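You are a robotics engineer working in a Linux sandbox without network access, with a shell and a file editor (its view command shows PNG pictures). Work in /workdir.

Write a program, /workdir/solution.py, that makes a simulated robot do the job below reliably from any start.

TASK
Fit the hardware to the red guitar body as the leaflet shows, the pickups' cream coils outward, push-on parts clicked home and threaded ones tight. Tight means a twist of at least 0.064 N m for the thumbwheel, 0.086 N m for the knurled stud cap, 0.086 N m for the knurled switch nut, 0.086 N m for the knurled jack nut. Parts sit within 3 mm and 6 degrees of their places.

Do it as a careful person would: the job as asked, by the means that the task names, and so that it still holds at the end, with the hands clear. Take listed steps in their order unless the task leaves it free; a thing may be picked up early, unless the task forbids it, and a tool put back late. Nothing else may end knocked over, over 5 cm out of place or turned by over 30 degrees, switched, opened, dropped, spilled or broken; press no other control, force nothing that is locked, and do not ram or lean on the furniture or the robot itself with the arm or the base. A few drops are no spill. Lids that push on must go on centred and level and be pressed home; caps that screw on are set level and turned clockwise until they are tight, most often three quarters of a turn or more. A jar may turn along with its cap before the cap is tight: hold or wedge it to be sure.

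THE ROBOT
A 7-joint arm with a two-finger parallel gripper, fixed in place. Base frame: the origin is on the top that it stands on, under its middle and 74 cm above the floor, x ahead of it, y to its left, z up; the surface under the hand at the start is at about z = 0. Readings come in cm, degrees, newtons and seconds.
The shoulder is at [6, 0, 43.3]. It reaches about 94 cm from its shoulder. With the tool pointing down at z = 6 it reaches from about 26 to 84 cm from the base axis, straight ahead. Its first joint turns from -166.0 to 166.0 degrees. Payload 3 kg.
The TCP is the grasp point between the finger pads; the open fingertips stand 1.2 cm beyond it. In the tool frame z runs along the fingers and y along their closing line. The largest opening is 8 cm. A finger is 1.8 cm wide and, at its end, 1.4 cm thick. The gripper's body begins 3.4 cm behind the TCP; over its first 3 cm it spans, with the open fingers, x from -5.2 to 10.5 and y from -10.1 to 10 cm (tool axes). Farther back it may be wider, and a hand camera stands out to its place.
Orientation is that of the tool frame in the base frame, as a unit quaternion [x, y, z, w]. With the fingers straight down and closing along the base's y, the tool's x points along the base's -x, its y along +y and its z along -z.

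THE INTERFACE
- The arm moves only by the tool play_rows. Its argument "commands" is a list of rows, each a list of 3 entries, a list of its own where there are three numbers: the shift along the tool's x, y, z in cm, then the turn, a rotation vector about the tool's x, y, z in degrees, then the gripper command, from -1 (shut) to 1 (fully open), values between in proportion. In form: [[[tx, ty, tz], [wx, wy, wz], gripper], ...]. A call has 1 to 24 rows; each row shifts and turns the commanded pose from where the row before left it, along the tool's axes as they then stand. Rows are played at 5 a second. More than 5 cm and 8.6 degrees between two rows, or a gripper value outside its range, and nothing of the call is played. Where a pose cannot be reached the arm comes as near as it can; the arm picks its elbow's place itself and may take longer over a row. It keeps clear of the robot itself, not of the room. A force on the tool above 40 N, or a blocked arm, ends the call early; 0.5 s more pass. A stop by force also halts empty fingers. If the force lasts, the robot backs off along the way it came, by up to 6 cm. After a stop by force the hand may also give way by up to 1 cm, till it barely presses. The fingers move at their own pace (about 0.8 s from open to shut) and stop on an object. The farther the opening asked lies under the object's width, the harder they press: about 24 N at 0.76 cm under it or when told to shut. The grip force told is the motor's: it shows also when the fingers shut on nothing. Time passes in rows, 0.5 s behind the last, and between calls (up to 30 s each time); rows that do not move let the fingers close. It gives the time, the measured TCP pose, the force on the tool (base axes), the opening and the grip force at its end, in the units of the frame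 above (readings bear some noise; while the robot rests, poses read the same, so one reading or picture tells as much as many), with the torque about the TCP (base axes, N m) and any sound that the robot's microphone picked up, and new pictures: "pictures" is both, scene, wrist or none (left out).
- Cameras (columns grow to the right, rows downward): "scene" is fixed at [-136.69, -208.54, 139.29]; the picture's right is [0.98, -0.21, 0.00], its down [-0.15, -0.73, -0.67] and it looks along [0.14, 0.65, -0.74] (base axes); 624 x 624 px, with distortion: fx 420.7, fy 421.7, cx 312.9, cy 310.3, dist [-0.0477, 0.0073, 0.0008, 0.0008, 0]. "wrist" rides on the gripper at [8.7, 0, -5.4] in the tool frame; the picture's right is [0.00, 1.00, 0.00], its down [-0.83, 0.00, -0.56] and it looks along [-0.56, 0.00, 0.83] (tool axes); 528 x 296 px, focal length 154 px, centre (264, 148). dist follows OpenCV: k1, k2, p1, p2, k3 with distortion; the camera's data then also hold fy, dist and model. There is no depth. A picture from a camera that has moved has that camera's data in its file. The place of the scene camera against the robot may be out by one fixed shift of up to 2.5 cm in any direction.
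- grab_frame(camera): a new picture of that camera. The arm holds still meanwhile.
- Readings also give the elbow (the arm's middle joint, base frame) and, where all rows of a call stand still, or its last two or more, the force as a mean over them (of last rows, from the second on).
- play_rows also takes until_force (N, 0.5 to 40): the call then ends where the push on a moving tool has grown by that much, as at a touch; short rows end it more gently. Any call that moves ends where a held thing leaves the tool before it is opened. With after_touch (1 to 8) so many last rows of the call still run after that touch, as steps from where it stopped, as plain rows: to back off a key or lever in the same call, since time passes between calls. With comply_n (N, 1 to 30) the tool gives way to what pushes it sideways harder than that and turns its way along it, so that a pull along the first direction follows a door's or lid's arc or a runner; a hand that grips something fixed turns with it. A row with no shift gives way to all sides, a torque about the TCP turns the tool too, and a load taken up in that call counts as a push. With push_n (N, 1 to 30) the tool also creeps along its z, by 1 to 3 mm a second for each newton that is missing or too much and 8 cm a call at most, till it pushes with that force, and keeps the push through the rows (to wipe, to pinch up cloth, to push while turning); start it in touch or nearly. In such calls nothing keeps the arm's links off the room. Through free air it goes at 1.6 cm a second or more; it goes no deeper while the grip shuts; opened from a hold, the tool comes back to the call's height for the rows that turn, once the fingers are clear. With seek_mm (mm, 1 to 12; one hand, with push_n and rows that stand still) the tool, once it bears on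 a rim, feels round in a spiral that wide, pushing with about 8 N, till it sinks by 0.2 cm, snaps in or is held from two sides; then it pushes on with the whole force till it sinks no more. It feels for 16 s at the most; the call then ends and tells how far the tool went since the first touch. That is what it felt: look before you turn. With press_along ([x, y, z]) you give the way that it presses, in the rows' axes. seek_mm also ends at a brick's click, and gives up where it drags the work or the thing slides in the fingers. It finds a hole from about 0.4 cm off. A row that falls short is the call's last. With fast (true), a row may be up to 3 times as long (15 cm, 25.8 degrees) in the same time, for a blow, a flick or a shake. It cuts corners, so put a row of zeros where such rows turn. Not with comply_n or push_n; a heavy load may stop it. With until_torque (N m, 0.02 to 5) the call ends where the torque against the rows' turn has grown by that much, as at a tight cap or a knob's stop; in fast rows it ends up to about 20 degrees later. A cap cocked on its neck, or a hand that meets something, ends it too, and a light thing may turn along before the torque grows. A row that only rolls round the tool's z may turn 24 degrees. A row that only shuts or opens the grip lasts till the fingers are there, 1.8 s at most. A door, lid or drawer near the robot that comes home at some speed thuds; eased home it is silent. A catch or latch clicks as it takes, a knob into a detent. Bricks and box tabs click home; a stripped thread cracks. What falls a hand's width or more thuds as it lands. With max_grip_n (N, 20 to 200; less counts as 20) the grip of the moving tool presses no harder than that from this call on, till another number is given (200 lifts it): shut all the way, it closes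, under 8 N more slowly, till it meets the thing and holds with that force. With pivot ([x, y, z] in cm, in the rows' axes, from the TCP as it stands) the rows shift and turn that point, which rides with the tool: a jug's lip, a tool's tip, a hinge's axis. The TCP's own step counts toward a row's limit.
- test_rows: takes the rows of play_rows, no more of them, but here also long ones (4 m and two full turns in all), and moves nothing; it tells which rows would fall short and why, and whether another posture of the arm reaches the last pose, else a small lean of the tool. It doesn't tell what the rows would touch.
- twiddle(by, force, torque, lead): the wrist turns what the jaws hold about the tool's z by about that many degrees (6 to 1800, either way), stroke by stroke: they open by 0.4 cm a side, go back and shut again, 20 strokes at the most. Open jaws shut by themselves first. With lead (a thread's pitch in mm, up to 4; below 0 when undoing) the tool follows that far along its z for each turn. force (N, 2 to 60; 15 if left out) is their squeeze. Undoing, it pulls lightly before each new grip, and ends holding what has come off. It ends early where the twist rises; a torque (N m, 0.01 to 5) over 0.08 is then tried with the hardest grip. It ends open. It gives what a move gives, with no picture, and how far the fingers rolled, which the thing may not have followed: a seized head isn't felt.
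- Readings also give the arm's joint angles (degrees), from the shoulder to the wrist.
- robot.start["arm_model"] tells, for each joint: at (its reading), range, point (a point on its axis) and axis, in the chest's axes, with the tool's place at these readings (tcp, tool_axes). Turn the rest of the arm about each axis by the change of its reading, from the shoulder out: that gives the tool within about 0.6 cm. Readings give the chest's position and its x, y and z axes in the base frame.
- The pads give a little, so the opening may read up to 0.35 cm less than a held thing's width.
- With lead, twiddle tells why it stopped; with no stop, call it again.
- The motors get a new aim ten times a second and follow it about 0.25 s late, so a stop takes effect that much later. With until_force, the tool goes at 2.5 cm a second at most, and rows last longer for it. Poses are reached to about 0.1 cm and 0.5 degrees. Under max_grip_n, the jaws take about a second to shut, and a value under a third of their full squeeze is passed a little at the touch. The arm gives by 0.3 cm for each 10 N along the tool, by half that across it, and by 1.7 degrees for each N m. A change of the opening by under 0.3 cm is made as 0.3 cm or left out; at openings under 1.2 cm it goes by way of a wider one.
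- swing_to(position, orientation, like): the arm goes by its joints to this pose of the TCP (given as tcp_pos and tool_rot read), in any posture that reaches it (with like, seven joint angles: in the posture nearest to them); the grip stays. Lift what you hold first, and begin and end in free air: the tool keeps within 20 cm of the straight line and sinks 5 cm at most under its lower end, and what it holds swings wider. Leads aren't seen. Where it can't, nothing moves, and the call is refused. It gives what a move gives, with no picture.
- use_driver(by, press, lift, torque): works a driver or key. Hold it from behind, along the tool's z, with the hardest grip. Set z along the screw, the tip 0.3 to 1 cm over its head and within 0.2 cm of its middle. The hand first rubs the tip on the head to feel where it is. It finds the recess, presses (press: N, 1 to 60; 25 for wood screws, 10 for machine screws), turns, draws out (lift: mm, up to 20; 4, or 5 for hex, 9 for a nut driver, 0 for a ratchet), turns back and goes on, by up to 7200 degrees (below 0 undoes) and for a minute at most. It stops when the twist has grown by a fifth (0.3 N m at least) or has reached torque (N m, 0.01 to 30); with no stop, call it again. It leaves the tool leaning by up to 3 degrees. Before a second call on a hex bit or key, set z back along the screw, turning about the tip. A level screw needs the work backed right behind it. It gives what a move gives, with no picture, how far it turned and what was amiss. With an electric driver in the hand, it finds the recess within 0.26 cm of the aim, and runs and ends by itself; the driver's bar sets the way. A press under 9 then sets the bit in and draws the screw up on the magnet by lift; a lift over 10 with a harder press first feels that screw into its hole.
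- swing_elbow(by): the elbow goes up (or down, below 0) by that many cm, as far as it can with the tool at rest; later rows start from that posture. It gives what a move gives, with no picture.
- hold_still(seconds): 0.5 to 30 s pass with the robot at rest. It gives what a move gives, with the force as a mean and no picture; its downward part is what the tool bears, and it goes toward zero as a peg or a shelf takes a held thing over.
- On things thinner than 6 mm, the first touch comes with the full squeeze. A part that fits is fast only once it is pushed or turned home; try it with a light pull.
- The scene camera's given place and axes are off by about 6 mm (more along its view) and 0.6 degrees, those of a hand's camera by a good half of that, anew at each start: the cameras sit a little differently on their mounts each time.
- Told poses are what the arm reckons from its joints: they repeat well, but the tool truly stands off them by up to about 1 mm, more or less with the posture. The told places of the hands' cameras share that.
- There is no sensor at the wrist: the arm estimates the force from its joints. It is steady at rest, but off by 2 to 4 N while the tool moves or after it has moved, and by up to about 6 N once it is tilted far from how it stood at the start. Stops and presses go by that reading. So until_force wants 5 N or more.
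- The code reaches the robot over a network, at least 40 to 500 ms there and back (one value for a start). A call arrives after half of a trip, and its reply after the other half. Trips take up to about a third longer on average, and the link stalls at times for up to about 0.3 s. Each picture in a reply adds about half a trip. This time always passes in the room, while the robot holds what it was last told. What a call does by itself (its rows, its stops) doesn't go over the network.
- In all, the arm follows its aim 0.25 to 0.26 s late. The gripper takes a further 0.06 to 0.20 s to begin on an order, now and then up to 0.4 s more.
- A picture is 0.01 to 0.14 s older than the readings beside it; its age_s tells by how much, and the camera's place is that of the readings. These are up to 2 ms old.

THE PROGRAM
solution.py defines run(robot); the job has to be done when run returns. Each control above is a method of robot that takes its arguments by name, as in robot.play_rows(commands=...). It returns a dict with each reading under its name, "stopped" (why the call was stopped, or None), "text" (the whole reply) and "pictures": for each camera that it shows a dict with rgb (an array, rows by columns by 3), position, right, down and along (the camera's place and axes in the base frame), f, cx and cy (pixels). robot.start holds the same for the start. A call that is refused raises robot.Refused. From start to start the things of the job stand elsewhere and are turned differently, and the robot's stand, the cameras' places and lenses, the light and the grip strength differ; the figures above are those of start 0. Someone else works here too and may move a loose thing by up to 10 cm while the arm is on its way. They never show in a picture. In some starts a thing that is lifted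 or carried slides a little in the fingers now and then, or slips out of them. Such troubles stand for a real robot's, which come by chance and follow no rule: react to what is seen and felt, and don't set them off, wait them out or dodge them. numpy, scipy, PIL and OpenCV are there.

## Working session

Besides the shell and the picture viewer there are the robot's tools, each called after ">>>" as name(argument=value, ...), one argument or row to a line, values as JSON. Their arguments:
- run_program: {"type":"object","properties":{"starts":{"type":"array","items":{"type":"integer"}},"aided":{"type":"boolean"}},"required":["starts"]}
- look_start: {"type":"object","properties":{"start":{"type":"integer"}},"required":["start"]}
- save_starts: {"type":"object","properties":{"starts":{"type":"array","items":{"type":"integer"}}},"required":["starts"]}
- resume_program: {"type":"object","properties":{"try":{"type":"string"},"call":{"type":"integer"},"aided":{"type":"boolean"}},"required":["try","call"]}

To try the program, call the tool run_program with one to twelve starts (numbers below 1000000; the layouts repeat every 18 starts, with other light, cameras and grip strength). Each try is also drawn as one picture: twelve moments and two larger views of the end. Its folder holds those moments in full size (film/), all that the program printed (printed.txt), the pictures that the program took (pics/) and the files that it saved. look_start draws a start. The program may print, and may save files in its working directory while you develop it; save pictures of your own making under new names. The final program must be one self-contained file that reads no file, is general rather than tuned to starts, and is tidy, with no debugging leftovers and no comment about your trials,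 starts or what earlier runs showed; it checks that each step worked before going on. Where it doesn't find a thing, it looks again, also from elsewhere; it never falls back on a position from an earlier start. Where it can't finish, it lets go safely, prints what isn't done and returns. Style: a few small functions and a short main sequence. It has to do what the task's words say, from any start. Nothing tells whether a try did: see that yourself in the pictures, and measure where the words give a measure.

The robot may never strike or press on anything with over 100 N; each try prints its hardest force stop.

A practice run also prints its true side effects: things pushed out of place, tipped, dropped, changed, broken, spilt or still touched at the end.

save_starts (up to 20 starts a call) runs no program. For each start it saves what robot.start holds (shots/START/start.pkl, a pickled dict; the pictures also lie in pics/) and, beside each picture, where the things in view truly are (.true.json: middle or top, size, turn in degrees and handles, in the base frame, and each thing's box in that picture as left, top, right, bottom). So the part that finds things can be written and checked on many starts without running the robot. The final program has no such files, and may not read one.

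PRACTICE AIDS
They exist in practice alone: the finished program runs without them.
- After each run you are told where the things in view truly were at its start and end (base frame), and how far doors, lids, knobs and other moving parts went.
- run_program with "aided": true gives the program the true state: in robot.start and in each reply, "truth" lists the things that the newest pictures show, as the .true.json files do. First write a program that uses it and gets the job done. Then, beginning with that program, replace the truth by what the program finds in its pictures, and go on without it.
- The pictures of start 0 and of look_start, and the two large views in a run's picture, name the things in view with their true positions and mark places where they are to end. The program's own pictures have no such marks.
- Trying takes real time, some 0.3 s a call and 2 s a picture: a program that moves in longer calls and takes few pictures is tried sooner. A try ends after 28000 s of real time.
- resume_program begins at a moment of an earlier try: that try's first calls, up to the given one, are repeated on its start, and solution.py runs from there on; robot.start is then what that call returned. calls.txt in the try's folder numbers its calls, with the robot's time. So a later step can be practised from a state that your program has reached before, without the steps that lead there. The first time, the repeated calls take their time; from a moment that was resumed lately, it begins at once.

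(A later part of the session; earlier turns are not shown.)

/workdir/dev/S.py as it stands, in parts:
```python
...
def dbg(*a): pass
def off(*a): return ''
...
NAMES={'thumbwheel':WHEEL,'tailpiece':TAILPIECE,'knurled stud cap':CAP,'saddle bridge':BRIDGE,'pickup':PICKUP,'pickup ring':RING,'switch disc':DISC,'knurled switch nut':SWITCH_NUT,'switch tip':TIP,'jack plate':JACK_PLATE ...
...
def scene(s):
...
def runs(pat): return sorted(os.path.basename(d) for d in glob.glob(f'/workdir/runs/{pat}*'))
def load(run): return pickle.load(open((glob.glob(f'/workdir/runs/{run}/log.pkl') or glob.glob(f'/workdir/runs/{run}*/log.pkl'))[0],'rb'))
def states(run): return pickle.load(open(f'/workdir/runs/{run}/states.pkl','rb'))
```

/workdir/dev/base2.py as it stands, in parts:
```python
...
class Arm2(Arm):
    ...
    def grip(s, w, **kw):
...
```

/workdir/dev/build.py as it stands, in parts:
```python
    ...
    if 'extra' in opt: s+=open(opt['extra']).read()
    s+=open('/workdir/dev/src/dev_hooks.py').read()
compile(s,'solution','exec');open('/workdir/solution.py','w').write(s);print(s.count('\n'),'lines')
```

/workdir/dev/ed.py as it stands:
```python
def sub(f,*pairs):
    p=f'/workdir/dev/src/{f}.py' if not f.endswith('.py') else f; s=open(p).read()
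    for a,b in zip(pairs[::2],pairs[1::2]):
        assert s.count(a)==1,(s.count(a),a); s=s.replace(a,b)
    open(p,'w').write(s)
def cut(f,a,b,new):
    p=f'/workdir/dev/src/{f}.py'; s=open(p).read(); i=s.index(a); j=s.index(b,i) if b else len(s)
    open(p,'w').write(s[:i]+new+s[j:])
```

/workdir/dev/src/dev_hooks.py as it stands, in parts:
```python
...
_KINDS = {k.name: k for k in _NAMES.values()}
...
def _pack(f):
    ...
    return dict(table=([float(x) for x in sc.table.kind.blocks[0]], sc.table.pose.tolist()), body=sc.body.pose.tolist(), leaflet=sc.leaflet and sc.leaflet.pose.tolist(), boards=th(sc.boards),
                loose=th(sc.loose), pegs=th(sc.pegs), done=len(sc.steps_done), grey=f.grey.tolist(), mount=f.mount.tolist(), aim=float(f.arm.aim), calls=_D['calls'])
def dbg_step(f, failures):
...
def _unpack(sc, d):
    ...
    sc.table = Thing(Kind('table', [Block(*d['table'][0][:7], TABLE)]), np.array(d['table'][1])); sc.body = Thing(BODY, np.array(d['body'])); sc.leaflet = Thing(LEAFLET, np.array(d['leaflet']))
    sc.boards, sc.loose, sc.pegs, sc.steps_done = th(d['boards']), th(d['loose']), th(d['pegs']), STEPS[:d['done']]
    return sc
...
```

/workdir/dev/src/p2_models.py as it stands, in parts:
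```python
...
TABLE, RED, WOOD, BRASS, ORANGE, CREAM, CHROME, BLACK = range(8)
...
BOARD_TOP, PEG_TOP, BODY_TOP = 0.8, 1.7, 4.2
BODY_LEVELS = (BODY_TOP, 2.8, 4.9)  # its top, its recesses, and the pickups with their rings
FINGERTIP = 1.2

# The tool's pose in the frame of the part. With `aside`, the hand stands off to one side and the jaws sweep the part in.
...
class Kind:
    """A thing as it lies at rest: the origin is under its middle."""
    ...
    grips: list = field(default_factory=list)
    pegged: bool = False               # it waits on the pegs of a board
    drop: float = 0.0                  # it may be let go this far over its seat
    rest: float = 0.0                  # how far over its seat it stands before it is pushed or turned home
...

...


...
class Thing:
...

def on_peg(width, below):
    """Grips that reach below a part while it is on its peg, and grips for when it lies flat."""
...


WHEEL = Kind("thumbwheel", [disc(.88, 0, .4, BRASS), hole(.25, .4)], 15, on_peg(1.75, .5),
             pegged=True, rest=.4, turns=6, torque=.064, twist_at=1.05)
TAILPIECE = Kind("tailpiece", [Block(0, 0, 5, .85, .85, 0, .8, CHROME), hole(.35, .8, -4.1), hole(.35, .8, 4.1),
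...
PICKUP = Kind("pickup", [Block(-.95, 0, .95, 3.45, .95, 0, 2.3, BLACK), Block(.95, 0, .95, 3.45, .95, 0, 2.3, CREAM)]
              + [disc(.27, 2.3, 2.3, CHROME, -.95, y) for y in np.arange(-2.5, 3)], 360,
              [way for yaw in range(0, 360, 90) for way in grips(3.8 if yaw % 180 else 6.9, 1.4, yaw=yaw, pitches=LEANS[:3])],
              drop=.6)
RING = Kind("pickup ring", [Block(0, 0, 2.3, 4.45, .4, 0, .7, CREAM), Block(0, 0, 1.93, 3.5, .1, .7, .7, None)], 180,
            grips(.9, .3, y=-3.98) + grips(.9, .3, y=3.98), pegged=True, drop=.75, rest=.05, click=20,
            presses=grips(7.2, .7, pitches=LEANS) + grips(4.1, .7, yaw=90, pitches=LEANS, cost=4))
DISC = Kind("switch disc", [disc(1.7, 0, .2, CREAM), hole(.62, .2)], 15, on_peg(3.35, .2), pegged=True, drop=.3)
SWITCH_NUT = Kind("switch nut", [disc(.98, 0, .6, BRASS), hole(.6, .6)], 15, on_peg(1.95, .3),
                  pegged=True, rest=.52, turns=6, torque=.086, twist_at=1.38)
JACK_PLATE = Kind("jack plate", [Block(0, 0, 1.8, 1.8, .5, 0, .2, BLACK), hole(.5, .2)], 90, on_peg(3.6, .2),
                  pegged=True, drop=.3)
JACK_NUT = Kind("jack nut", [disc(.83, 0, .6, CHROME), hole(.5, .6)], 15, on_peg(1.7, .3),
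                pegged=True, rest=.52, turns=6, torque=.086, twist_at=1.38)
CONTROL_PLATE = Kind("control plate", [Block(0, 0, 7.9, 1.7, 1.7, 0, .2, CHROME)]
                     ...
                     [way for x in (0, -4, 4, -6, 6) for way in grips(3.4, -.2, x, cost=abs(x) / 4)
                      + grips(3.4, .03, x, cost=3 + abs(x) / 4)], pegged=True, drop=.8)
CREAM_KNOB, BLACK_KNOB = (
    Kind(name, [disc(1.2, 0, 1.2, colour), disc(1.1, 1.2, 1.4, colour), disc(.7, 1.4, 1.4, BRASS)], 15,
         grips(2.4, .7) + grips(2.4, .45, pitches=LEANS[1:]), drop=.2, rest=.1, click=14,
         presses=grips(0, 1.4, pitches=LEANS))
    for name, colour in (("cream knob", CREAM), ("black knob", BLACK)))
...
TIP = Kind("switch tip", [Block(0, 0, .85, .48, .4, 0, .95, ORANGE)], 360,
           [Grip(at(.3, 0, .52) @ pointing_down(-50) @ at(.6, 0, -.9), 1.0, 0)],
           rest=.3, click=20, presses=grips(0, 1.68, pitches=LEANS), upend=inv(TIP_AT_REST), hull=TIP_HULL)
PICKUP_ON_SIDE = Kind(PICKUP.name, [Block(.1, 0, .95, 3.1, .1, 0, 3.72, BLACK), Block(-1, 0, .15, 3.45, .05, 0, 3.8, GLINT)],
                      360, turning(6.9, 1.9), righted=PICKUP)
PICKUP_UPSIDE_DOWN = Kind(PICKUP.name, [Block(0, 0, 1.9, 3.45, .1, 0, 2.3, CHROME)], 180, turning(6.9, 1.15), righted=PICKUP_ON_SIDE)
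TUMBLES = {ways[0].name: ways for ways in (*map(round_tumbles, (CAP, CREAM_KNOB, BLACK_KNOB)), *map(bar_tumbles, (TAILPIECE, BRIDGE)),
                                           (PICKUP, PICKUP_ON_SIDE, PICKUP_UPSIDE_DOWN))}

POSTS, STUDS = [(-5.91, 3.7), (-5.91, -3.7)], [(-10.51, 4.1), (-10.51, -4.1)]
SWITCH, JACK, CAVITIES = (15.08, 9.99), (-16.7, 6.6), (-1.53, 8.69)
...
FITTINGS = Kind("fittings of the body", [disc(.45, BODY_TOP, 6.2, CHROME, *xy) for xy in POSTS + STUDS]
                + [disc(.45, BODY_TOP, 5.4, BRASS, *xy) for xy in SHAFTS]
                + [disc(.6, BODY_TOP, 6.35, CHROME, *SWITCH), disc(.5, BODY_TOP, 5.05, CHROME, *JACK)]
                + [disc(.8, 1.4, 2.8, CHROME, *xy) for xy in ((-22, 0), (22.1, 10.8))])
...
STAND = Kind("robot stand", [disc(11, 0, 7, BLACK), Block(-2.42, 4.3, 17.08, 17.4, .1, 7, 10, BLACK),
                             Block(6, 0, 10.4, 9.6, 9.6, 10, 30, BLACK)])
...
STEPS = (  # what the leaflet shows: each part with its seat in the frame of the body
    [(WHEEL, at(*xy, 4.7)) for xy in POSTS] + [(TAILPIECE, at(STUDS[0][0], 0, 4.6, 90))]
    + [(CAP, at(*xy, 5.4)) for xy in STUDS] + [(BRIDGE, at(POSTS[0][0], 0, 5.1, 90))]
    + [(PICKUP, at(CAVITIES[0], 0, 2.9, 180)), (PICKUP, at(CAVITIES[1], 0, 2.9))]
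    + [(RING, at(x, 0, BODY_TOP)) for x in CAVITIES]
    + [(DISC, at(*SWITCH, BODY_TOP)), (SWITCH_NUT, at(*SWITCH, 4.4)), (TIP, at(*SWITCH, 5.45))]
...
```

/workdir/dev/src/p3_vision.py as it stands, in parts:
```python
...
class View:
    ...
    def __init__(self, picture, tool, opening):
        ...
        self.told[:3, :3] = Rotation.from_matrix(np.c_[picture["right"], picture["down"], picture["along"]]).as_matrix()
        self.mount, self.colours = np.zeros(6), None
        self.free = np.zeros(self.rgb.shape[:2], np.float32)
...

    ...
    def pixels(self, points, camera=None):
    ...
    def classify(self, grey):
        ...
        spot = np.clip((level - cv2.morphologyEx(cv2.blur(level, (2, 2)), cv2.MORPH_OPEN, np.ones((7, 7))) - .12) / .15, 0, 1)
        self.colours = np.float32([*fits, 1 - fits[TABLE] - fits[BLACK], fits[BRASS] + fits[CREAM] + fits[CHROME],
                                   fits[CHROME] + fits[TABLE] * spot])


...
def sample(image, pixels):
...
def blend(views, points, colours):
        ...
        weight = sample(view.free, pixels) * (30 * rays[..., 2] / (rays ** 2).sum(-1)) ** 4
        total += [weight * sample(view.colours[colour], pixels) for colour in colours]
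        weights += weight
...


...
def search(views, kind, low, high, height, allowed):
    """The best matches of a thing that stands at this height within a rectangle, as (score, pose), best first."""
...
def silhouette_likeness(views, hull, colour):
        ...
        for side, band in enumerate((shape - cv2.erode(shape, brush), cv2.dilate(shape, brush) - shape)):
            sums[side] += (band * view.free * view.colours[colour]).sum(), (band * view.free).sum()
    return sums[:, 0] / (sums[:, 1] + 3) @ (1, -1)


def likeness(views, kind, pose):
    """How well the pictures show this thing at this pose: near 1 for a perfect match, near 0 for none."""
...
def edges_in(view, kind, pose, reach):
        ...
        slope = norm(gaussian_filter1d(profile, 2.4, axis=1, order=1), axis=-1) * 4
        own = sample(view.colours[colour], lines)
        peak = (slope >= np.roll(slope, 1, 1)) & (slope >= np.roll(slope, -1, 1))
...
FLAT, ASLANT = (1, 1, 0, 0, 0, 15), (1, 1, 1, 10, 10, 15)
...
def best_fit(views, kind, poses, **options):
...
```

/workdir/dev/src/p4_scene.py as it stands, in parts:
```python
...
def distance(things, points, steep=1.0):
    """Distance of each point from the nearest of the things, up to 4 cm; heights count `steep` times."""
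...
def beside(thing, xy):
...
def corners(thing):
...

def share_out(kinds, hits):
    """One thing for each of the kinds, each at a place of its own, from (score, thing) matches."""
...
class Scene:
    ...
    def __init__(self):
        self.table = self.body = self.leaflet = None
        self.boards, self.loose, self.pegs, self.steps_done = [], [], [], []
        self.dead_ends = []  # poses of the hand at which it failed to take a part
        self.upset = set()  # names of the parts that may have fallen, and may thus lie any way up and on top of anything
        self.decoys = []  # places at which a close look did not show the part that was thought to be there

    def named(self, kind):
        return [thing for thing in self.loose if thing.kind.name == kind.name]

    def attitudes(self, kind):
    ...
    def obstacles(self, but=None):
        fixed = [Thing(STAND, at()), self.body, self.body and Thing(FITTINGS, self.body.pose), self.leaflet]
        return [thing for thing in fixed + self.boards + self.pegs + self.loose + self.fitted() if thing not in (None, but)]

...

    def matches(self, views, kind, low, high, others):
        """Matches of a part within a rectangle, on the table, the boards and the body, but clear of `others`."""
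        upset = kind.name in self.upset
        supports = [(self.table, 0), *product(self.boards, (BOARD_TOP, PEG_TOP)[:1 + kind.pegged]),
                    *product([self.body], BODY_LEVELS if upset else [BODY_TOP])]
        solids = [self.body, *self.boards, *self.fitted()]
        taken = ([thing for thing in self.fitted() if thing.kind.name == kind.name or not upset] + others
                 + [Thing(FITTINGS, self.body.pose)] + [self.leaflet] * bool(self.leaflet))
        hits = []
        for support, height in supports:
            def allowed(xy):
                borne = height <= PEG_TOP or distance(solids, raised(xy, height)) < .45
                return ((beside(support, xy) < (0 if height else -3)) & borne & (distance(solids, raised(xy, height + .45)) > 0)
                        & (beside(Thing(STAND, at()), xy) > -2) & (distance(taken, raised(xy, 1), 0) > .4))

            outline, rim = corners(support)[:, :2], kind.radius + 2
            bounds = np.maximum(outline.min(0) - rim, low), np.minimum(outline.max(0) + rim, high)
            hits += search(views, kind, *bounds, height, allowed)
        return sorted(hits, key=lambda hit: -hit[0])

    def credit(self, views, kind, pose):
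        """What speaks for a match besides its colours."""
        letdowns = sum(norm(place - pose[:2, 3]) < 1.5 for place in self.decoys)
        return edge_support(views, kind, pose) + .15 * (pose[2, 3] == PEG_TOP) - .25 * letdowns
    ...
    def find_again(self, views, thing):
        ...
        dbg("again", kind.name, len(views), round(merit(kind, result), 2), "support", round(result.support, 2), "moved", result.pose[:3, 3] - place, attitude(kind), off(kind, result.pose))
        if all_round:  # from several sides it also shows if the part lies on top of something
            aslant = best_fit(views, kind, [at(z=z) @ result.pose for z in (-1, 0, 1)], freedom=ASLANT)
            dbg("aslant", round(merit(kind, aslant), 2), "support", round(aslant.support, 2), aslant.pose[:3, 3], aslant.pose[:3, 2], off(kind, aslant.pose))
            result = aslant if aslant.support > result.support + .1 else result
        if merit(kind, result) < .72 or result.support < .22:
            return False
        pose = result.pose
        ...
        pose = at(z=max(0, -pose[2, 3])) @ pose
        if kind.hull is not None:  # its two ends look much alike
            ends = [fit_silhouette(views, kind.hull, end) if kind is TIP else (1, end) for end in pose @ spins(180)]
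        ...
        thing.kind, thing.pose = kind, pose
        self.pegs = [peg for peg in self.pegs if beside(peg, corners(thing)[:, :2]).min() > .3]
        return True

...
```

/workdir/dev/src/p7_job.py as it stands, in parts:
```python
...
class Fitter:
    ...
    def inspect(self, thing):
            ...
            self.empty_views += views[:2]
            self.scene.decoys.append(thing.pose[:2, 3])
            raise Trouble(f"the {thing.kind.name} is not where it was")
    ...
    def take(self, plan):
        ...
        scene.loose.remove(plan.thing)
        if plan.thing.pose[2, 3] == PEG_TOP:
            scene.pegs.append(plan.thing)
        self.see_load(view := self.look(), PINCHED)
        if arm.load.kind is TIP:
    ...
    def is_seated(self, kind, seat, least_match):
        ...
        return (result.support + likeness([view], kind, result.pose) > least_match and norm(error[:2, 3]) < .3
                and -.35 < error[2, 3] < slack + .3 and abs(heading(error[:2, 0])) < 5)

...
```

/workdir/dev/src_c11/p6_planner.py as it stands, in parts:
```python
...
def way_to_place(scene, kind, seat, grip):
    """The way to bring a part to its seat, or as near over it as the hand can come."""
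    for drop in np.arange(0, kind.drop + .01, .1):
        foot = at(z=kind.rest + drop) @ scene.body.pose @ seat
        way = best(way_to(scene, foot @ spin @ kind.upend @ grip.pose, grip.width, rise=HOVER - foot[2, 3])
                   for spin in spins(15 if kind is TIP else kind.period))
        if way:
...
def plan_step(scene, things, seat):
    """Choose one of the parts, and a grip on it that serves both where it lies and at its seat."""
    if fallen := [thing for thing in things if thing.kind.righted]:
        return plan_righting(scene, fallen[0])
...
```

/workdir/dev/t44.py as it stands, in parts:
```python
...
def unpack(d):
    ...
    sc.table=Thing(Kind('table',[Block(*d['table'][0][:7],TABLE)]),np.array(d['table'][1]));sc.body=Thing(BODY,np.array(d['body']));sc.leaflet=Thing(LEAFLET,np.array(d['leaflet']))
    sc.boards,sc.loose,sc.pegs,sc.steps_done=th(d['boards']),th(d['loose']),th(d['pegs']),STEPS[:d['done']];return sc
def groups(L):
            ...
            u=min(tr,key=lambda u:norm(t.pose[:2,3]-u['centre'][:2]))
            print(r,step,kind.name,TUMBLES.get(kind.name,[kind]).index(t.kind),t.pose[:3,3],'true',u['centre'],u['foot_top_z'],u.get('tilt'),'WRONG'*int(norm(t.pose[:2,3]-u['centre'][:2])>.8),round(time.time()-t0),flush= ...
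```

View /workdir/pics/a.png

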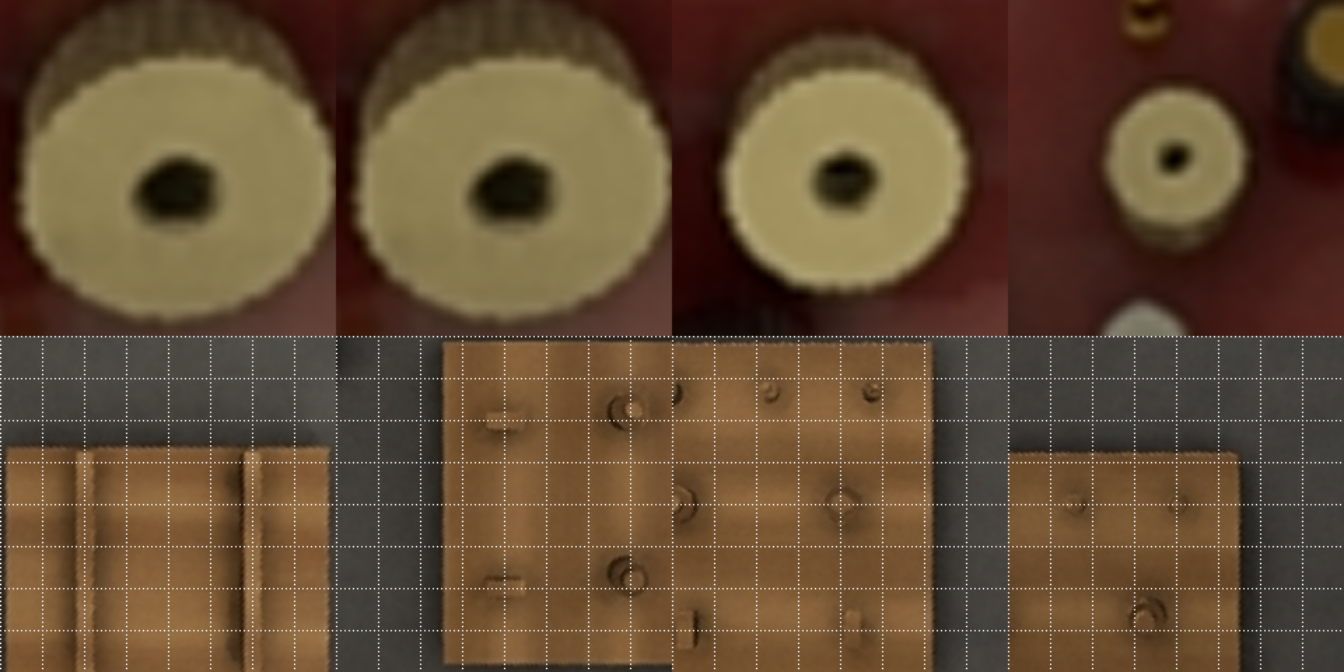

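```bash
cd /workdir/dev; cat > e.py <<'EOF'
from ed import *
import re
sub('p2_models',
'''    pegged: bool = False               # it waits on the pegs of a board
''','''    rack: "Kind" = None                # what it waits on, if that is part of a board
''',
'''def on_peg(width, below):''','''def peg(radius):
    return Kind("peg", [disc(radius, BOARD_TOP - PEG_TOP, .7, WOOD)])


def rails(x, y, half_x, half_y):
    return Kind("rails", [Block(side * x, side * y, half_x, half_y, .05, BOARD_TOP - PEG_TOP, 0, WOOD) for side in (-1, 1)])


def on_peg(width, below):''',
'pegged=True, rest=.4, turns=6','rack=peg(.55), rest=.4, turns=6',
'pegged=True, drop=.75','rack=rails(0, 4, 3, .45), drop=.75',
'on_peg(3.35, .2), pegged=True','on_peg(3.35, .2), rack=peg(.95)',
'''on_peg(1.95, .3),
                  pegged=True''','''on_peg(1.95, .3),
                  rack=peg(.8)''',
'''on_peg(3.6, .2),
                  pegged=True''','''on_peg(3.6, .2),
                  rack=peg(.95)''',
'''on_peg(1.7, .3),
                pegged=True''','''on_peg(1.7, .3),
                rack=peg(.7)''',
'pegged=True, drop=.8','rack=rails(4, 0, .45, .95), drop=.8',
'''(PICKUP, PICKUP_ON_SIDE, PICKUP_UPSIDE_DOWN))}
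''','''(PICKUP, PICKUP_ON_SIDE, PICKUP_UPSIDE_DOWN))}
OTHER_COLOUR = {CREAM_KNOB: BLACK_KNOB, BLACK_KNOB: CREAM_KNOB}
''')
sub('p4_scene',
'self.boards, self.loose, self.pegs, self.steps_done','self.boards, self.loose, self.racks, self.steps_done',
'self.boards + self.pegs +','self.boards + self.racks +',
'''        self.pegs = [peg for peg in self.pegs if beside(peg, corners(thing)[:, :2]).min() > .3]
''','',
'''        self.decoys = []  # places at which a close look did not show the part that was thought to be there
''','''        self.decoys = []  # sightings that a close look did not bear out
''',
'''        return [thing for thing in self.loose if thing.kind.name == kind.name]
''','''        """The loose parts of a kind, the highest first."""
        return sorted((thing for thing in self.loose if thing.kind.name == kind.name), key=lambda thing: -thing.pose[2, 3])
''',
'sum(norm(place - pose[:2, 3]) < 1.5 for place in self.decoys)','sum(decoy.kind.name == kind.name and norm((decoy.pose - pose)[:2, 3]) < 1.5 for decoy in self.decoys)',
'''def share_out(''','''def is_level(pose):
    return pose[2, 2] > np.cos(np.radians(4))


def at_rest(kind, pose):
    """A measured pose without its small errors of tilt and height. A part that has fallen over is set level by the fingers."""
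    if not (kind.righted or is_level(pose)):
        return pose
    middle = pose @ at(z=kind.height / 2)
    height = max(0, middle[2, 3] - kind.height / 2)
    surface = min(SURFACES, key=lambda surface: abs(surface - height))
    return at(z=surface if abs(surface - height) < .25 else height) @ flat(middle)


def fit_aslant(views, kind, level):
    """Improve on the fit of a level part, where the views show that it lies on top of something or leans on it."""
    poses = [at(z=z) @ level.pose for z in (-1, 0, 1)]
    if kind.radius > 4:
        poses += [at(z=2.5) @ flat(level.pose) @ turn(axis, tilt) for axis in (X, Y) for tilt in (-25, 25)]
    aslant = best_fit(views, kind, poses, freedom=ASLANT, reach=8)
    dbg("aslant", round(aslant.support, 2), aslant.pose[:3, 3], aslant.pose[:3, 2], off(kind, aslant.pose))
    return aslant if aslant.support > level.support + (0 if is_level(aslant.pose) else .1) else level


def miscoloured(views, kind, pose):
    return kind in OTHER_COLOUR and likeness(views, OTHER_COLOUR[kind], pose) > likeness(views, kind, pose)


def share_out(''')
cut('p4_scene','    def matches(self','    def credit(','''    def matches(self, views, kind, low, high, others):
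        """Matches of a part within a rectangle, on the table, the boards and the body, but clear of `others`."""
        upset, solids = kind.name in self.upset, [self.body, *self.boards, *self.fitted()]
        supports = [(self.table, 0), *product(self.boards, (BOARD_TOP, PEG_TOP) if kind.rack else [BOARD_TOP]),
                    *product([self.body], BODY_LEVELS if upset else [BODY_TOP])]
        taken = ([thing for thing in self.fitted() if thing.kind.name == kind.name or not upset] + others
                 + [Thing(FITTINGS, self.body.pose)] * int(kind.radius < 3) + [self.leaflet] * bool(self.leaflet))
        hits = []
        for support, height in supports:
            def allowed(xy):
                if support is self.body:  # a long part may lean on it
                    borne = distance(solids, raised(xy, height)) < (3.5 if upset and kind.radius > 4 else .45)
                else:
                    borne = beside(support, xy) < (0 if height else -3)
                return (borne & (distance(solids, raised(xy, height + .45)) > 0)
                        & (beside(Thing(STAND, at()), xy) > -2) & (distance(taken, raised(xy, 1), 0) > .4))

            outline, rim = corners(support)[:, :2], kind.radius + 2
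            bounds = np.maximum(outline.min(0) - rim, low), np.minimum(outline.max(0) + rim, high)
            hits += search(views, kind, *bounds, height, allowed)
        return sorted(hits, key=lambda hit: -hit[0])

''')
cut('p4_scene','        if all_round:  # from several','        if kind.hull is not None:  # its two','''        if all_round:
            result = fit_aslant(views, kind, result)
        if merit(kind, result) < .72 or result.support < .22 or miscoloured(views, kind, result.pose):
            return False
        pose = at_rest(kind, result.pose)
''')
sub('p2_models','''BODY_LEVELS = (BODY_TOP, 2.8, 4.9)  # its top, its recesses, and the pickups with their rings
''','''BODY_LEVELS = (BODY_TOP, 2.8, 4.9)  # its top, its recesses, and the pickups with their rings
SURFACES = (0, BOARD_TOP, PEG_TOP, 2.7, 2.9, BODY_TOP, 4.4, 4.9, 5.2)
''')
sub('p6_planner',
'''    for drop in np.arange(0, kind.drop + .01, .1):
        foot = at(z=kind.rest + drop) @ scene.body.pose @ seat
        way = best(way_to(scene, foot @ spin @ kind.upend @ grip.pose, grip.width, rise=HOVER - foot[2, 3])
''','''    part = next(iter(scene.named(kind)), None)
    for drop in np.arange(0, kind.drop + .01, .1):
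        foot = at(z=kind.rest + drop) @ scene.body.pose @ seat
        way = best(way_to(scene, foot @ spin @ kind.upend @ grip.pose, grip.width, part, HOVER - foot[2, 3])
''',
'''    if fallen := [thing''','''    if things[0].pose[2, 3] > PEG_TOP:  # one that lies on the body might be in the way of the other
        things = things[:1]
    if fallen := [thing''')
sub('p7_job',
'self.scene.decoys.append(thing.pose[:2, 3])','self.scene.decoys.append(copy(thing))',
'''        if plan.thing.pose[2, 3] == PEG_TOP:
            scene.pegs.append(plan.thing)
''','''        self.empty_views = []
        if plan.thing.kind.rack and plan.thing.pose[2, 3] == PEG_TOP:
            scene.racks.append(Thing(plan.thing.kind.rack, plan.thing.pose))
''',
'''                and -.35 < error[2, 3] < slack + .3 and abs(heading(error[:2, 0])) < 5)''',
'''                and -.35 < error[2, 3] < slack + .3 and abs(heading(error[:2, 0])) < 5 and not miscoloured([view], kind, result.pose))''')
sub('dev_hooks','pegs=th(sc.pegs)','pegs=[(next(k.name for k in _KINDS.values() if k.rack is t.kind), t.pose.tolist()) for t in sc.racks]',
"sc.boards, sc.loose, sc.pegs, sc.steps_done = th(d['boards']), th(d['loose']), th(d['pegs']), STEPS[:d['done']]","sc.boards, sc.loose, sc.racks, sc.steps_done = th(d['boards']), th(d['loose']), [Thing(t.kind.rack, t.pose) for t in th(d['pegs'])], STEPS[:d['done']]")
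sub('/workdir/dev/t44.py',"sc.pegs,sc.steps_done=th(d['boards']),th(d['loose']),th(d['pegs'])","sc.racks,sc.steps_done=th(d['boards']),th(d['loose']),[Thing(t.kind.rack,t.pose) for t in th(d['pegs'])]")
# smaller views
sub('p3_vision',
'''        self.colours = np.float32([*fits, 1 - fits[TABLE] - fits[BLACK], fits[BRASS] + fits[CREAM] + fits[CHROME],
                                   fits[CHROME] + fits[TABLE] * spot])
''','''        self.shares = np.uint8(.5 + 255 * np.array([*fits, 1 - fits[TABLE] - fits[BLACK], fits[BRASS] + fits[CREAM] + fits[CHROME],
                                                    fits[CHROME] + fits[TABLE] * spot]))

    def share(self, colour, pixels):
        """How likely a colour is at these pixels."""
        return sample(self.shares[colour], pixels) / 255
''',
'self.mount, self.colours = np.zeros(6), None','self.mount, self.shares = np.zeros(6), None',
'weight * sample(view.colours[colour], pixels)','weight * view.share(colour, pixels)',
'(band * view.free * view.colours[colour]).sum()','(band * view.free * view.shares[colour]).sum() / 255',
'own = sample(view.colours[colour], lines)','own = view.share(colour, lines)')
EOF
python e.py; grep -n "pegged\|\.pegs\|colours\[" src/*.py
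cat > t47.py <<'EOF'
# replay the inspections: t47.py RUN [step]
from t44 import *
import S
log=[]
S.dbg=lambda *a:log.append(a)
for r in runs(sys.argv[1]):
    try: L=load(r);ST=states(r)
    except Exception: continue
    for (by,step),idx in groups(L):
        if by!='inspect' or step not in ST or (len(sys.argv)>2 and str(step) not in sys.argv[2:]): continue
        kind=STEPS[step][0]
        for part in [idx[k:k+5] for k in range(0,len(idx),5)] if len(idx)%5==0 else [idx]:
            sc=unpack(ST[step]);sc.body.pose=L[idx[-1]]['body'];sc.upset={kind.name};V=views(L,part,ST[step],sc);t0=time.time()
            P=tri([Cam(L[i]['pic']) for i in part],[(264,148)]*len(part)) if 0 else np.mean([apply(v.tool,(0,0,7)) for v in V],0)
            tr=[t for i in part for t in L[i]['truth'] if NAMES.get(t['name']) is kind]
            u=min(tr,key=lambda u:norm(P[:2]-u['centre'][:2]),default=None)
            real=u and norm(P[:2]-u['centre'][:2])<5
            xy=np.array(u['centre'][:2])+.2 if real else P[:2]
            t=Thing(kind,at(*xy,0 if not real else min((0,.8,1.7,2.8,4.2,4.9),key=lambda z:abs(z+kind.height/2-u['centre'][2])),u['yaw']+90*(kind is TIP) if real else 0));sc.loose=[x for x in sc.loose if x.kind is not kind]+[t]
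            ok=sc.find_again(V,t);c=apply(t.pose,(0,0,t.kind.height/2))
            try: plan=ok and plan_step(sc,[t],STEPS[step][1]);res=plan and f'cost {plan.cost:.0f} final {plan.final}'
            except Trouble as e: res=str(e)[-20:]
            print(r[9:],step,kind.name,ok,TUMBLES.get(kind.name,[kind]).index(t.kind),f'z {t.pose[2,3]:.2f} tilt {np.degrees(np.arccos(min(1,t.pose[2,2]))):.0f}',(c-u['centre'],u['foot_top_z'][0],u.get('tilt')) if real else 'NOTHING THERE',res,round(time.time()-t0),flush=True)
EOF
(python t47.py 048_start0; python t47.py 048_start6;python t47.py 048_start9) > o1.txt 2>&1 & python t47.py 048_start1 > o2.txt 2>&1; wait; cat o1.txt o2.txt | sed 's/array//' | cut -c1-130
```

```text
0 2 tailpiece True 1 z 4.20 tilt 0 (([ 0.12,  0.06, -0.05]), 4.2, 90) cost 2 final False 3
0 2 tailpiece True 1 z 0.00 tilt 0 (([-0.01,  0.  , -0.05]), 0.0, 90) cost 2 final False 2
0 2 tailpiece True 0 z 0.00 tilt 0 (([ 0.06,  0.04, -0.02]), 0.0, 0) cost 5 final True 2
0 3 stud cap True 0 z 0.00 tilt 0 (([0.04, 0.04, 0.03]), 0.0, 0) cost 5 final True 1
0 3 stud cap True 1 z 0.00 tilt 0 (([ 0.06, -0.04,  0.  ]), -0.1, 87) cost 3 final False 1
0 3 stud cap True 0 z 0.00 tilt 0 (([0.05, 0.04, 0.03]), 0.0, 0) cost 5 final True 1
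0 3 stud cap True 0 z 0.00 tilt 0 (([0.  , 0.05, 0.03]), 0.0, 0) cost 4 final True 1
0 4 stud cap True 2 z 0.00 tilt 0 (([ 0.04, -0.01,  0.03]), 0.0, 180) cost 4 final False 7
0 4 stud cap True 2 z 0.00 tilt 0 NOTHING THERE cost 2 final False 1
0 4 stud cap True 1 z 0.00 tilt 0 (([0.01, 0.03, 0.  ]), -0.3, 87) cost 3 final False 1
0 4 stud cap True 1 z 0.00 tilt 0 (([ 0.04, -0.  ,  0.  ]), -0.4, 87) cost 2 final False 1
0 4 stud cap True 0 z 0.00 tilt 0 (([ 0.09, -0.04,  0.03]), 0.0, 0) cost 4 final True 1
0 7 pickup True 0 z 4.20 tilt 0 (([ 0.05, -0.05, -0.05]), 4.2, 0) cost 5 final True 3
0 8 pickup ring True 0 z 1.70 tilt 0 (([-0.02, -0.01, -0.05]), 1.7, 0) cost 8 final True 2
0 8 pickup ring True 0 z 1.70 tilt 0 NOTHING THERE cost 8 final True 2
0 8 pickup ring True 0 z 1.70 tilt 0 (([-0.04,  0.  , -0.05]), 1.7, 0) cost 8 final True 2
0 8 pickup ring True 0 z 1.70 tilt 0 NOTHING THERE cost 8 final True 2
0 8 pickup ring True 0 z 1.70 tilt 0 (([-0.02, -0.02, -0.05]), 1.7, 0) cost 8 final True 2
0 9 pickup ring False 0 z 0.00 tilt 0 NOTHING THERE False 1
0 10 switch disc True 0 z 0.00 tilt 0 (([0.01, 0.01, 0.  ]), 0.0, 0) cost 10 final True 5
0 10 switch disc True 0 z 0.00 tilt 0 (([ 0.02, -0.06,  0.  ]), 0.0, 0) cost 10 final True 5
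0 10 switch disc True 0 z 0.00 tilt 0 (([-0.01, -0.07,  0.  ]), 0.0, 0) cost 10 final True 5
0 11 switch nut False 0 z 0.00 tilt 0 NOTHING THERE False 0
0 11 switch nut False 0 z 0.00 tilt 0 NOTHING THERE False 0
0 11 switch nut True 0 z 0.00 tilt 0 (([ 0.03, -0.02,  0.  ]), 0.0, 0) cost 8 final True 2
0 12 switch tip True 0 z 0.80 tilt 0 NOTHING THERE cost 5 final False 2
0 12 switch tip True 0 z 0.00 tilt 0 (([ 0.03, -0.05, -0.03]), -0.2, 85) cost 7 final True 1
0 13 jack plate True 0 z 0.80 tilt 0 (([ 0.08, -0.  ,  0.  ]), 0.8, 0) cost 9 final True 2
0 13 jack plate True 0 z 0.80 tilt 0 (([ 0.09, -0.01,  0.  ]), 0.8, 0) cost 9 final True 1
0 13 jack plate True 0 z 0.80 tilt 0 (([0.09, 0.  , 0.  ]), 0.8, 0) cost 9 final True 1
0 15 control plate True 0 z 3.12 tilt 24 (([ 0.03,  0.2 , -0.09]), 0.0, 24) cost 6 final True 3
0 16 cream knob True 0 z 4.20 tilt 0 (([0.08, 0.03, 0.  ]), 4.2, 0) cost 5 final True 2
0 16 cream knob True 0 z 0.00 tilt 0 (([-0.01, -0.02,  0.  ]), 0.0, 0) cost 9 final True 2
0 17 black knob False 0 z 0.00 tilt 0 NOTHING THERE False 1
0 17 black knob True 0 z 0.00 tilt 0 (([-0.01, -0.04,  0.  ]), 0.0, 0) cost 5 final True 2
0 17 black knob False 0 z 0.00 tilt 0 (([0.2, 0.2, 0. ]), 0.0, 0) False 1
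6 2 tailpiece True 0 z 4.20 tilt 0 (([ 0.07,  0.01, -0.03]), 4.2, 0) cost 6 final True 3
6 3 stud cap True 2 z 4.20 tilt 0 NOTHING THERE cost 2 final False 2
6 3 stud cap True 1 z 0.00 tilt 0 NOTHING THERE cost 4 final False 2
6 3 stud cap True 0 z 0.00 tilt 0 NOTHING THERE cost 6 final True 2
6 5 bridge True 0 z 0.00 tilt 0 (([ 0.04,  0.09, -0.07]), 0.0, 0) cost 6 final True 2
6 5 bridge True 0 z 0.00 tilt 0 (([ 0.07,  0.02, -0.07]), 0.0, 0) cost 6 final True 3
6 7 pickup True 0 z 0.00 tilt 0 (([-0.03,  0.  , -0.05]), 0.0, 0) cost 6 final True 4
6 8 pickup ring True 0 z 1.70 tilt 0 (([-0.07, -0.08, -0.05]), 1.7, 0) cost 8 final True 2
6 8 pickup ring True 0 z 1.70 tilt 0 NOTHING THERE cost 8 final True 2
6 8 pickup ring True 0 z 1.70 tilt 0 (([-0.08, -0.07, -0.05]), 1.7, 0) cost 8 final True 2
6 9 pickup ring False 0 z 0.00 tilt 0 NOTHING THERE False 1
6 12 switch tip True 0 z 0.00 tilt 0 (([-0.05, -0.1 , -0.03]), -0.2, 85) cost 7 final True 1
6 12 switch tip True 0 z 0.00 tilt 0 (([-0.04, -0.04, -0.03]), -0.2, 85) cost 5 final True 1
6 13 jack plate True 0 z 0.00 tilt 0 (([0.03, 0.02, 0.  ]), 0.0, 180) cost 9 final True 1
6 15 control plate True 0 z 0.00 tilt 0 (([-0.  , -0.02,  0.  ]), 0.0, 0) cost 15 final True 3
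6 15 control plate True 0 z 0.00 tilt 0 (([0.06, 0.02, 0.  ]), 0.0, 180) late is out of reach 4
6 15 control plate True 0 z 0.00 tilt 0 (([0.06, 0.03, 0.  ]), 0.0, 180) late is out of reach 4
6 16 cream knob True 0 z 0.00 tilt 0 (([-0.08,  0.  ,  0.  ]), 0.0, 0) cost 6 final True 1
6 16 cream knob True 0 z 4.20 tilt 0 (([0.03, 0.03, 0.  ]), 4.2, 0) cost 7 final True 3
6 17 black knob True 0 z 0.00 tilt 0 (([-0.01, -0.01,  0.  ]), 0.0, 0) cost 7 final True 2
6 17 black knob False 0 z 0.00 tilt 0 NOTHING THERE False 1
6 17 black knob True 0 z 0.00 tilt 0 (([-0.02, -0.03,  0.  ]), 0.0, 0) cost 7 final True 2
6 17 black knob False 0 z 0.80 tilt 0 (([0.2, 0.2, 0.3]), -0.4, 90) False 1
6 17 black knob True 0 z 0.00 tilt 0 (([-0.  , -0.02,  0.  ]), 0.0, 0) cost 7 final True 2
6 17 black knob False 0 z 0.80 tilt 0 (([0.2, 0.2, 0.3]), -0.4, 90) False 1
6 17 black knob True 0 z 0.00 tilt 0 (([-0.02, -0.01,  0.  ]), 0.0, 0) cost 7 final True 2
6 17 black knob True 2 z 0.00 tilt 0 (([-0.04, -0.01,  0.  ]), 0.0, 180) cost 2 final False 2
6 17 black knob True 0 z 0.00 tilt 0 (([-0.01, -0.02,  0.  ]), 0.0, 0) cost 7 final True 2
6 17 black knob False 0 z 0.80 tilt 0 (([0.2, 0.2, 0.3]), -0.4, 90) False 1
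6 17 black knob True 0 z 0.00 tilt 0 (([ 0.01, -0.02,  0.  ]), 0.0, 0) cost 7 final True 2
6 17 black knob True 0 z 0.00 tilt 0 (([ 0.02, -0.02,  0.  ]), 0.0, 0) cost 6 final True 3
6 18 cream knob False 0 z 0.00 tilt 0 NOTHING THERE False 1
6 19 black knob False 0 z 0.00 tilt 0 NOTHING THERE False 1
6 19 black knob False 0 z 0.00 tilt 0 NOTHING THERE False 1
6 19 black knob False 0 z 0.00 tilt 0 NOTHING THERE False 0
9 2 tailpiece True 2 z 4.20 tilt 0 (([ 0.04,  0.01, -0.03]), 4.2, 180) cost 3 final False 3
9 2 tailpiece True 2 z 4.20 tilt 0 (([-0.04,  0.01, -0.03]), 4.2, 180) cost 2 final False 3
9 2 tailpiece True 1 z 0.00 tilt 0 (([ 0.  ,  0.05, -0.05]), 0.0, 90) cost 2 final False 3
9 2 tailpiece True 1 z 0.00 tilt 0 (([ 0.08, -0.  , -0.05]), 0.0, 90) cost 2 final False 3
9 2 tailpiece True 1 z 0.00 tilt 0 (([ 0.02, -0.02, -0.05]), 0.0, 90) cost 3 final False 3
9 2 tailpiece True 1 z 0.00 tilt 0 (([ 0.08, -0.08, -0.05]), 0.0, 90) cost 3 final False 3
9 2 tailpiece True 0 z 0.00 tilt 0 (([-0.  , -0.03, -0.02]), 0.0, 0) cost 5 final True 3
9 5 bridge True 0 z 0.00 tilt 0 (([ 0.04, -0.06, -0.07]), 0.0, 0) cost 5 final True 3
9 6 pickup True 0 z 0.00 tilt 0 (([ 0.01,  0.04, -0.05]), 0.0, 0) cost 6 final True 4
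9 6 pickup True 0 z 0.00 tilt 0 NOTHING THERE cost 8 final False 4
9 9 pickup ring True 0 z 5.11 tilt 16 (([0.04, 0.02, 0.04]), 3.7, 17) cost 10 final True 2
9 12 switch tip True 0 z 0.00 tilt 0 (([-0.05, -0.04, -0.03]), -0.1, 85) cost 6 final False 2
9 12 switch tip True 0 z 0.00 tilt 0 (([-0.1 ,  0.04, -0.03]), -0.2, 85) cost 5 final True 1
9 13 jack plate True 0 z 0.00 tilt 0 (([-0.02,  0.02,  0.  ]), 0.0, 180) cost 9 final True 1
9 13 jack plate True 0 z 0.00 tilt 0 (([-0.03,  0.01,  0.  ]), 0.0, 180) cost 9 final True 1
9 13 jack plate True 0 z 0.00 tilt 0 (([-0.02,  0.01,  0.  ]), 0.0, 180) cost 8 final True 1
9 16 cream knob True 0 z 0.00 tilt 0 (([-0.07,  0.  ,  0.  ]), 0.0, 0) cost 6 final True 1
9 16 cream knob True 2 z 0.00 tilt 0 (([-0.06,  0.07,  0.  ]), 0.0, 180) cost 3 final False 1
9 16 cream knob True 0 z 0.00 tilt 0 (([-0.07, -0.  ,  0.  ]), 0.0, 0) cost 6 final True 1
9 16 cream knob True 1 z 0.00 tilt 0 (([-0.07, -0.04,  0.  ]), -0.5, 90) cost 2 final False 1
9 16 cream knob True 0 z 0.00 tilt 0 (([-0.06, -0.01,  0.  ]), 0.0, 0) cost 6 final True 1
9 16 cream knob True 0 z 0.00 tilt 0 (([-0.03,  0.03,  0.  ]), 0.0, 0) cost 5 final True 1
9 17 black knob True 0 z 0.00 tilt 0 (([0.06, 0.05, 0.  ]), 0.0, 0) cost 6 final True 2
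9 17 black knob True 0 z 4.20 tilt 0 (([0.06, 0.06, 0.  ]), 4.2, 0) cost 6 final True 2
9 18 cream knob True 0 z 0.00 tilt 0 (([-0.03,  0.05,  0.  ]), 0.0, 0) cost 6 final True 2
11 2 tailpiece True 0 z 0.00 tilt 0 (([ 0.04, -0.04, -0.02]), 0.0, 0) cost 4 final False 3
11 2 tailpiece True 0 z 0.00 tilt 0 (([ 0.06, -0.01, -0.02]), 0.0, 0) cost 5 final True 2
11 3 stud cap True 0 z 0.00 tilt 0 (([-4.86, -1.77, -0.18]), -0.2, 87) cost 5 final True 1
11 3 stud cap True 0 z 0.00 tilt 0 (([ 0.05, -0.07,  0.03]), 0.0, 0) cost 5 final True 1
11 3 stud cap True 0 z 0.00 tilt 0 (([ 0.06, -0.09,  0.03]), 0.0, 0) cost 5 final True 1
11 3 stud cap True 2 z 0.00 tilt 0 (([ 0.  , -0.09,  0.03]), 0.0, 180) cost 2 final False 1
11 3 stud cap True 0 z 0.00 tilt 0 (([ 0.06, -0.07,  0.03]), 0.0, 0) cost 5 final True 1
11 3 stud cap True 0 z 0.00 tilt 0 (([ 9.39,  3.62, -0.18]), -0.4, 87) cost 5 final True 1
11 3 stud cap True 0 z 0.00 tilt 0 (([ 0.05, -0.08,  0.03]), 0.0, 0) cost 5 final True 1
11 3 stud cap True 0 z 0.00 tilt 0 (([-0.  , -0.04,  0.03]), 0.0, 0) cost 5 final True 1
11 4 stud cap True 2 z 0.00 tilt 0 (([-0.01, -0.08,  0.03]), 0.0, 180) cost 2 final False 1
11 4 stud cap True 0 z 0.00 tilt 0 (([ 0.05, -0.12, -0.18]), -0.2, 87) cost 5 final True 1
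11 4 stud cap True 0 z 0.00 tilt 0 (([ 0.08, -0.06,  0.03]), 0.0, 0) cost 5 final True 1
11 5 bridge True 0 z 0.00 tilt 0 (([ 0.09, -0.06, -0.07]), 0.0, 0) cost 5 final True 2
11 8 pickup ring True 0 z 4.73 tilt 7 (([-0.07, -0.1 , -0.02]), 4.2, 7) cost 9 final True 2
11 8 pickup ring True 0 z 1.70 tilt 0 (([-0.07, -0.05, -0.05]), 1.7, 0) cost 8 final True 2
11 9 pickup ring True 0 z 4.73 tilt 13 (([ 0.02, -0.02, -0.03]), 4.2, 13) cost 9 final True 2
11 11 switch nut True 0 z 0.80 tilt 0 (([-0.08, -0.07,  0.  ]), 0.8, 0) cost 8 final True 3
11 11 switch nut True 0 z 0.80 tilt 0 (([-0.08, -0.08,  0.  ]), 0.8, 0) cost 8 final True 3
11 11 switch nut True 0 z 0.80 tilt 0 (([-0.08, -0.08,  0.  ]), 0.8, 0) cost 8 final True 3
11 12 switch tip True 0 z 0.00 tilt 0 (([-0.05, -0.02, -0.03]), -0.1, 85) cost 5 final True 1
11 13 jack plate True 0 z 4.60 tilt 15 (([ 0.02, -0.05, -0.11]), 4.2, 16) cost 7 final True 1
11 15 control plate True 0 z 0.41 tilt 7 (([ 0.01, -0.1 ,  0.  ]), 0.0, 7) cost 16 final True 2
11 16 cream knob True 0 z 0.00 tilt 0 (([-0.07,  0.  ,  0.  ]), 0.0, 0) cost 7 final True 2
11 16 cream knob True 2 z 4.20 tilt 0 (([ 0.01,  0.  , -0.2 ]), 4.2, 8) cost 4 final False 2
11 16 cream knob True 0 z 0.00 tilt 0 (([-0.06, -0.01,  0.  ]), 0.0, 0) cost 7 final True 2
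11 16 cream knob True 1 z 0.00 tilt 0 (([ 0.  , -0.05,  0.  ]), -0.4, 90) cost 2 final False 1
11 16 cream knob True 0 z 0.00 tilt 0 (([-0.05,  0.  ,  0.  ]), 0.0, 0) cost 7 final True 2
11 16 cream knob True 2 z 0.00 tilt 0 (([ 0.06, -0.02,  0.  ]), 0.0, 180) cost 2 final False 1
11 16 cream knob True 0 z 0.00 tilt 0 (([-0.08, -0.  ,  0.  ]), 0.0, 0) cost 7 final True 2
11 16 cream knob True 1 z 0.00 tilt 0 (([ 0.07, -0.05,  0.  ]), -0.4, 90) cost 2 final False 1
11 16 cream knob True 0 z 0.00 tilt 0 (([-0.05,  0.  ,  0.  ]), 0.0, 0) cost 7 final True 2
11 16 cream knob True 0 z 0.00 tilt 0 (([ 0.06, -0.08,  0.  ]), 0.0, 0) cost 5 final True 1
11 17 black knob True 0 z 0.00 tilt 0 (([ 0., -0.,  0.]), 0.0, 0) cost 8 final True 2
11 17 black knob True 2 z 4.20 tilt 0 (([-0.03, -0.02,  0.  ]), 4.2, 180) cost 4 final False 2
11 17 black knob True 0 z 0.00 tilt 0 (([-0.  ,  0.01,  0.  ]), 0.0, 0) cost 8 final True 2
11 17 black knob True 1 z 0.00 tilt 0 (([ 0.1 , -0.07,  0.  ]), -0.2, 90) cost 2 final False 1
11 17 black knob True 0 z 0.00 tilt 0 (([ 0.01, -0.02,  0.  ]), 0.0, 0) cost 8 final True 2
11 17 black knob True 0 z 0.00 tilt 0 (([ 0.1 , -0.05,  0.  ]), 0.0, 0) cost 5 final True 1
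11 18 cream knob True 0 z 4.89 tilt 33 (([ 0.07, -0.09, -0.02]), 3.9, 33) cost 5 final True 2
11 19 black knob True 0 z 4.20 tilt 0 (([ 0.01, -0.04,  0.  ]), 4.2, 0) cost 7 final True 2
13 1 thumbwheel True 0 z 4.20 tilt 0 (([0.02, 0.04, 0.  ]), 4.2, 0) cost 9 final True 3
13 2 tailpiece True 2 z 0.00 tilt 0 NOTHING THERE cost 2 final False 3
13 2 tailpiece True 0 z 4.20 tilt 0 (([ 0.03,  0.02, -0.03]), 4.2, 0) cost 5 final True 3
13 3 stud cap True 2 z 4.20 tilt 0 (([0.06, 0.05, 0.03]), 4.2, 180) cost 2 final False 1
13 3 stud cap True 0 z 0.00 tilt 0 (([0.1 , 0.06, 0.03]), 0.0, 0) cost 5 final True 1
13 3 stud cap True 0 z 0.00 tilt 0 (([0.09, 0.07, 0.03]), 0.0, 0) cost 5 final True 1
13 3 stud cap True 1 z 0.00 tilt 0 (([0.08, 0.01, 0.  ]), -0.3, 87) cost 2 final False 1
13 3 stud cap True 0 z 0.00 tilt 0 (([0.09, 0.05, 0.03]), 0.0, 0) cost 5 final True 1
13 3 stud cap True 0 z 0.00 tilt 0 (([0.09, 0.06, 0.03]), 0.0, 0) cost 5 final True 1
13 4 stud cap True 1 z 0.00 tilt 0 (([0.08, 0.07, 0.  ]), -0.3, 87) cost 5 final False 6
13 4 stud cap True 1 z 0.00 tilt 0 (([ 0.05, -0.01,  0.  ]), -0.3, 87) cost 3 final False 1
13 4 stud cap True 2 z 0.00 tilt 0 (([0.1 , 0.03, 0.03]), 0.0, 180) cost 2 final False 1
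13 4 stud cap True 1 z 0.00 tilt 0 (([-0.04,  0.06,  0.  ]), -0.2, 87) cost 5 final False 1
13 4 stud cap True 0 z 0.00 tilt 0 (([0.06, 0.04, 0.03]), 0.0, 0) cost 5 final True 1
13 5 bridge True 0 z 4.20 tilt 0 (([ 0.09,  0.05, -0.08]), 4.2, 0) cost 6 final True 4
13 5 bridge True 0 z 4.20 tilt 0 (([ 0.04,  0.08, -0.08]), 4.2, 0) cost 6 final True 4
13 7 pickup True 0 z 0.00 tilt 0 (([ 0.03,  0.03, -0.05]), 0.0, 0) cost 6 final True 3
13 8 pickup ring True 0 z 1.70 tilt 0 (([ 0.  , -0.03, -0.05]), 1.7, 0) cost 9 final True 2
13 8 pickup ring True 0 z 1.70 tilt 0 (([-5.1 , -5.98,  0.45]), 0.0, 14) cost 9 final True 2
13 9 pickup ring True 0 z 0.65 tilt 7 (([ 0.05,  0.02, -0.  ]), 0.0, 173) cost 4 final False 2
13 9 pickup ring True 0 z 0.00 tilt 0 (([-0.02,  0.  , -0.05]), 0.0, 180) cost 8 final True 2
13 10 switch disc True 0 z 0.80 tilt 0 (([0.06, 0.06, 0.  ]), 0.8, 180) cost 9 final True 4
13 10 switch disc True 0 z 0.80 tilt 0 (([0.05, 0.06, 0.  ]), 0.8, 180) cost 9 final True 4
13 10 switch disc True 0 z 0.80 tilt 0 (([0.05, 0.05, 0.  ]), 0.8, 180) cost 9 final True 4
13 12 switch tip True 0 z 0.80 tilt 0 (([-0.05, -0.01, -0.03]), 0.5, 85) cost 5 final True 1
13 12 switch tip True 0 z 0.00 tilt 0 (([-0.05, -0.04, -0.03]), -0.3, 85) cost 5 final True 1
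13 12 switch tip True 0 z 0.00 tilt 0 (([-0.04,  0.  , -0.03]), -0.3, 85) cost 5 final True 1
13 18 cream knob True 2 z 4.20 tilt 0 (([ 0.09, -0.04, -0.1 ]), 4.2, 6) cost 3 final False 2
13 18 cream knob True 1 z 0.00 tilt 0 (([0.12, 0.02, 0.  ]), -0.4, 90) cost 2 final False 1
13 18 cream knob True 2 z 0.00 tilt 0 (([0.11, 0.09, 0.  ]), 0.0, 180) cost 2 final False 1
13 18 cream knob True 1 z 0.00 tilt 0 (([0.01, 0.08, 0.  ]), -0.2, 90) cost 3 final False 1
13 18 cream knob True 0 z 0.00 tilt 0 (([0.04, 0.02, 0.  ]), 0.0, 0) cost 7 final True 2
```

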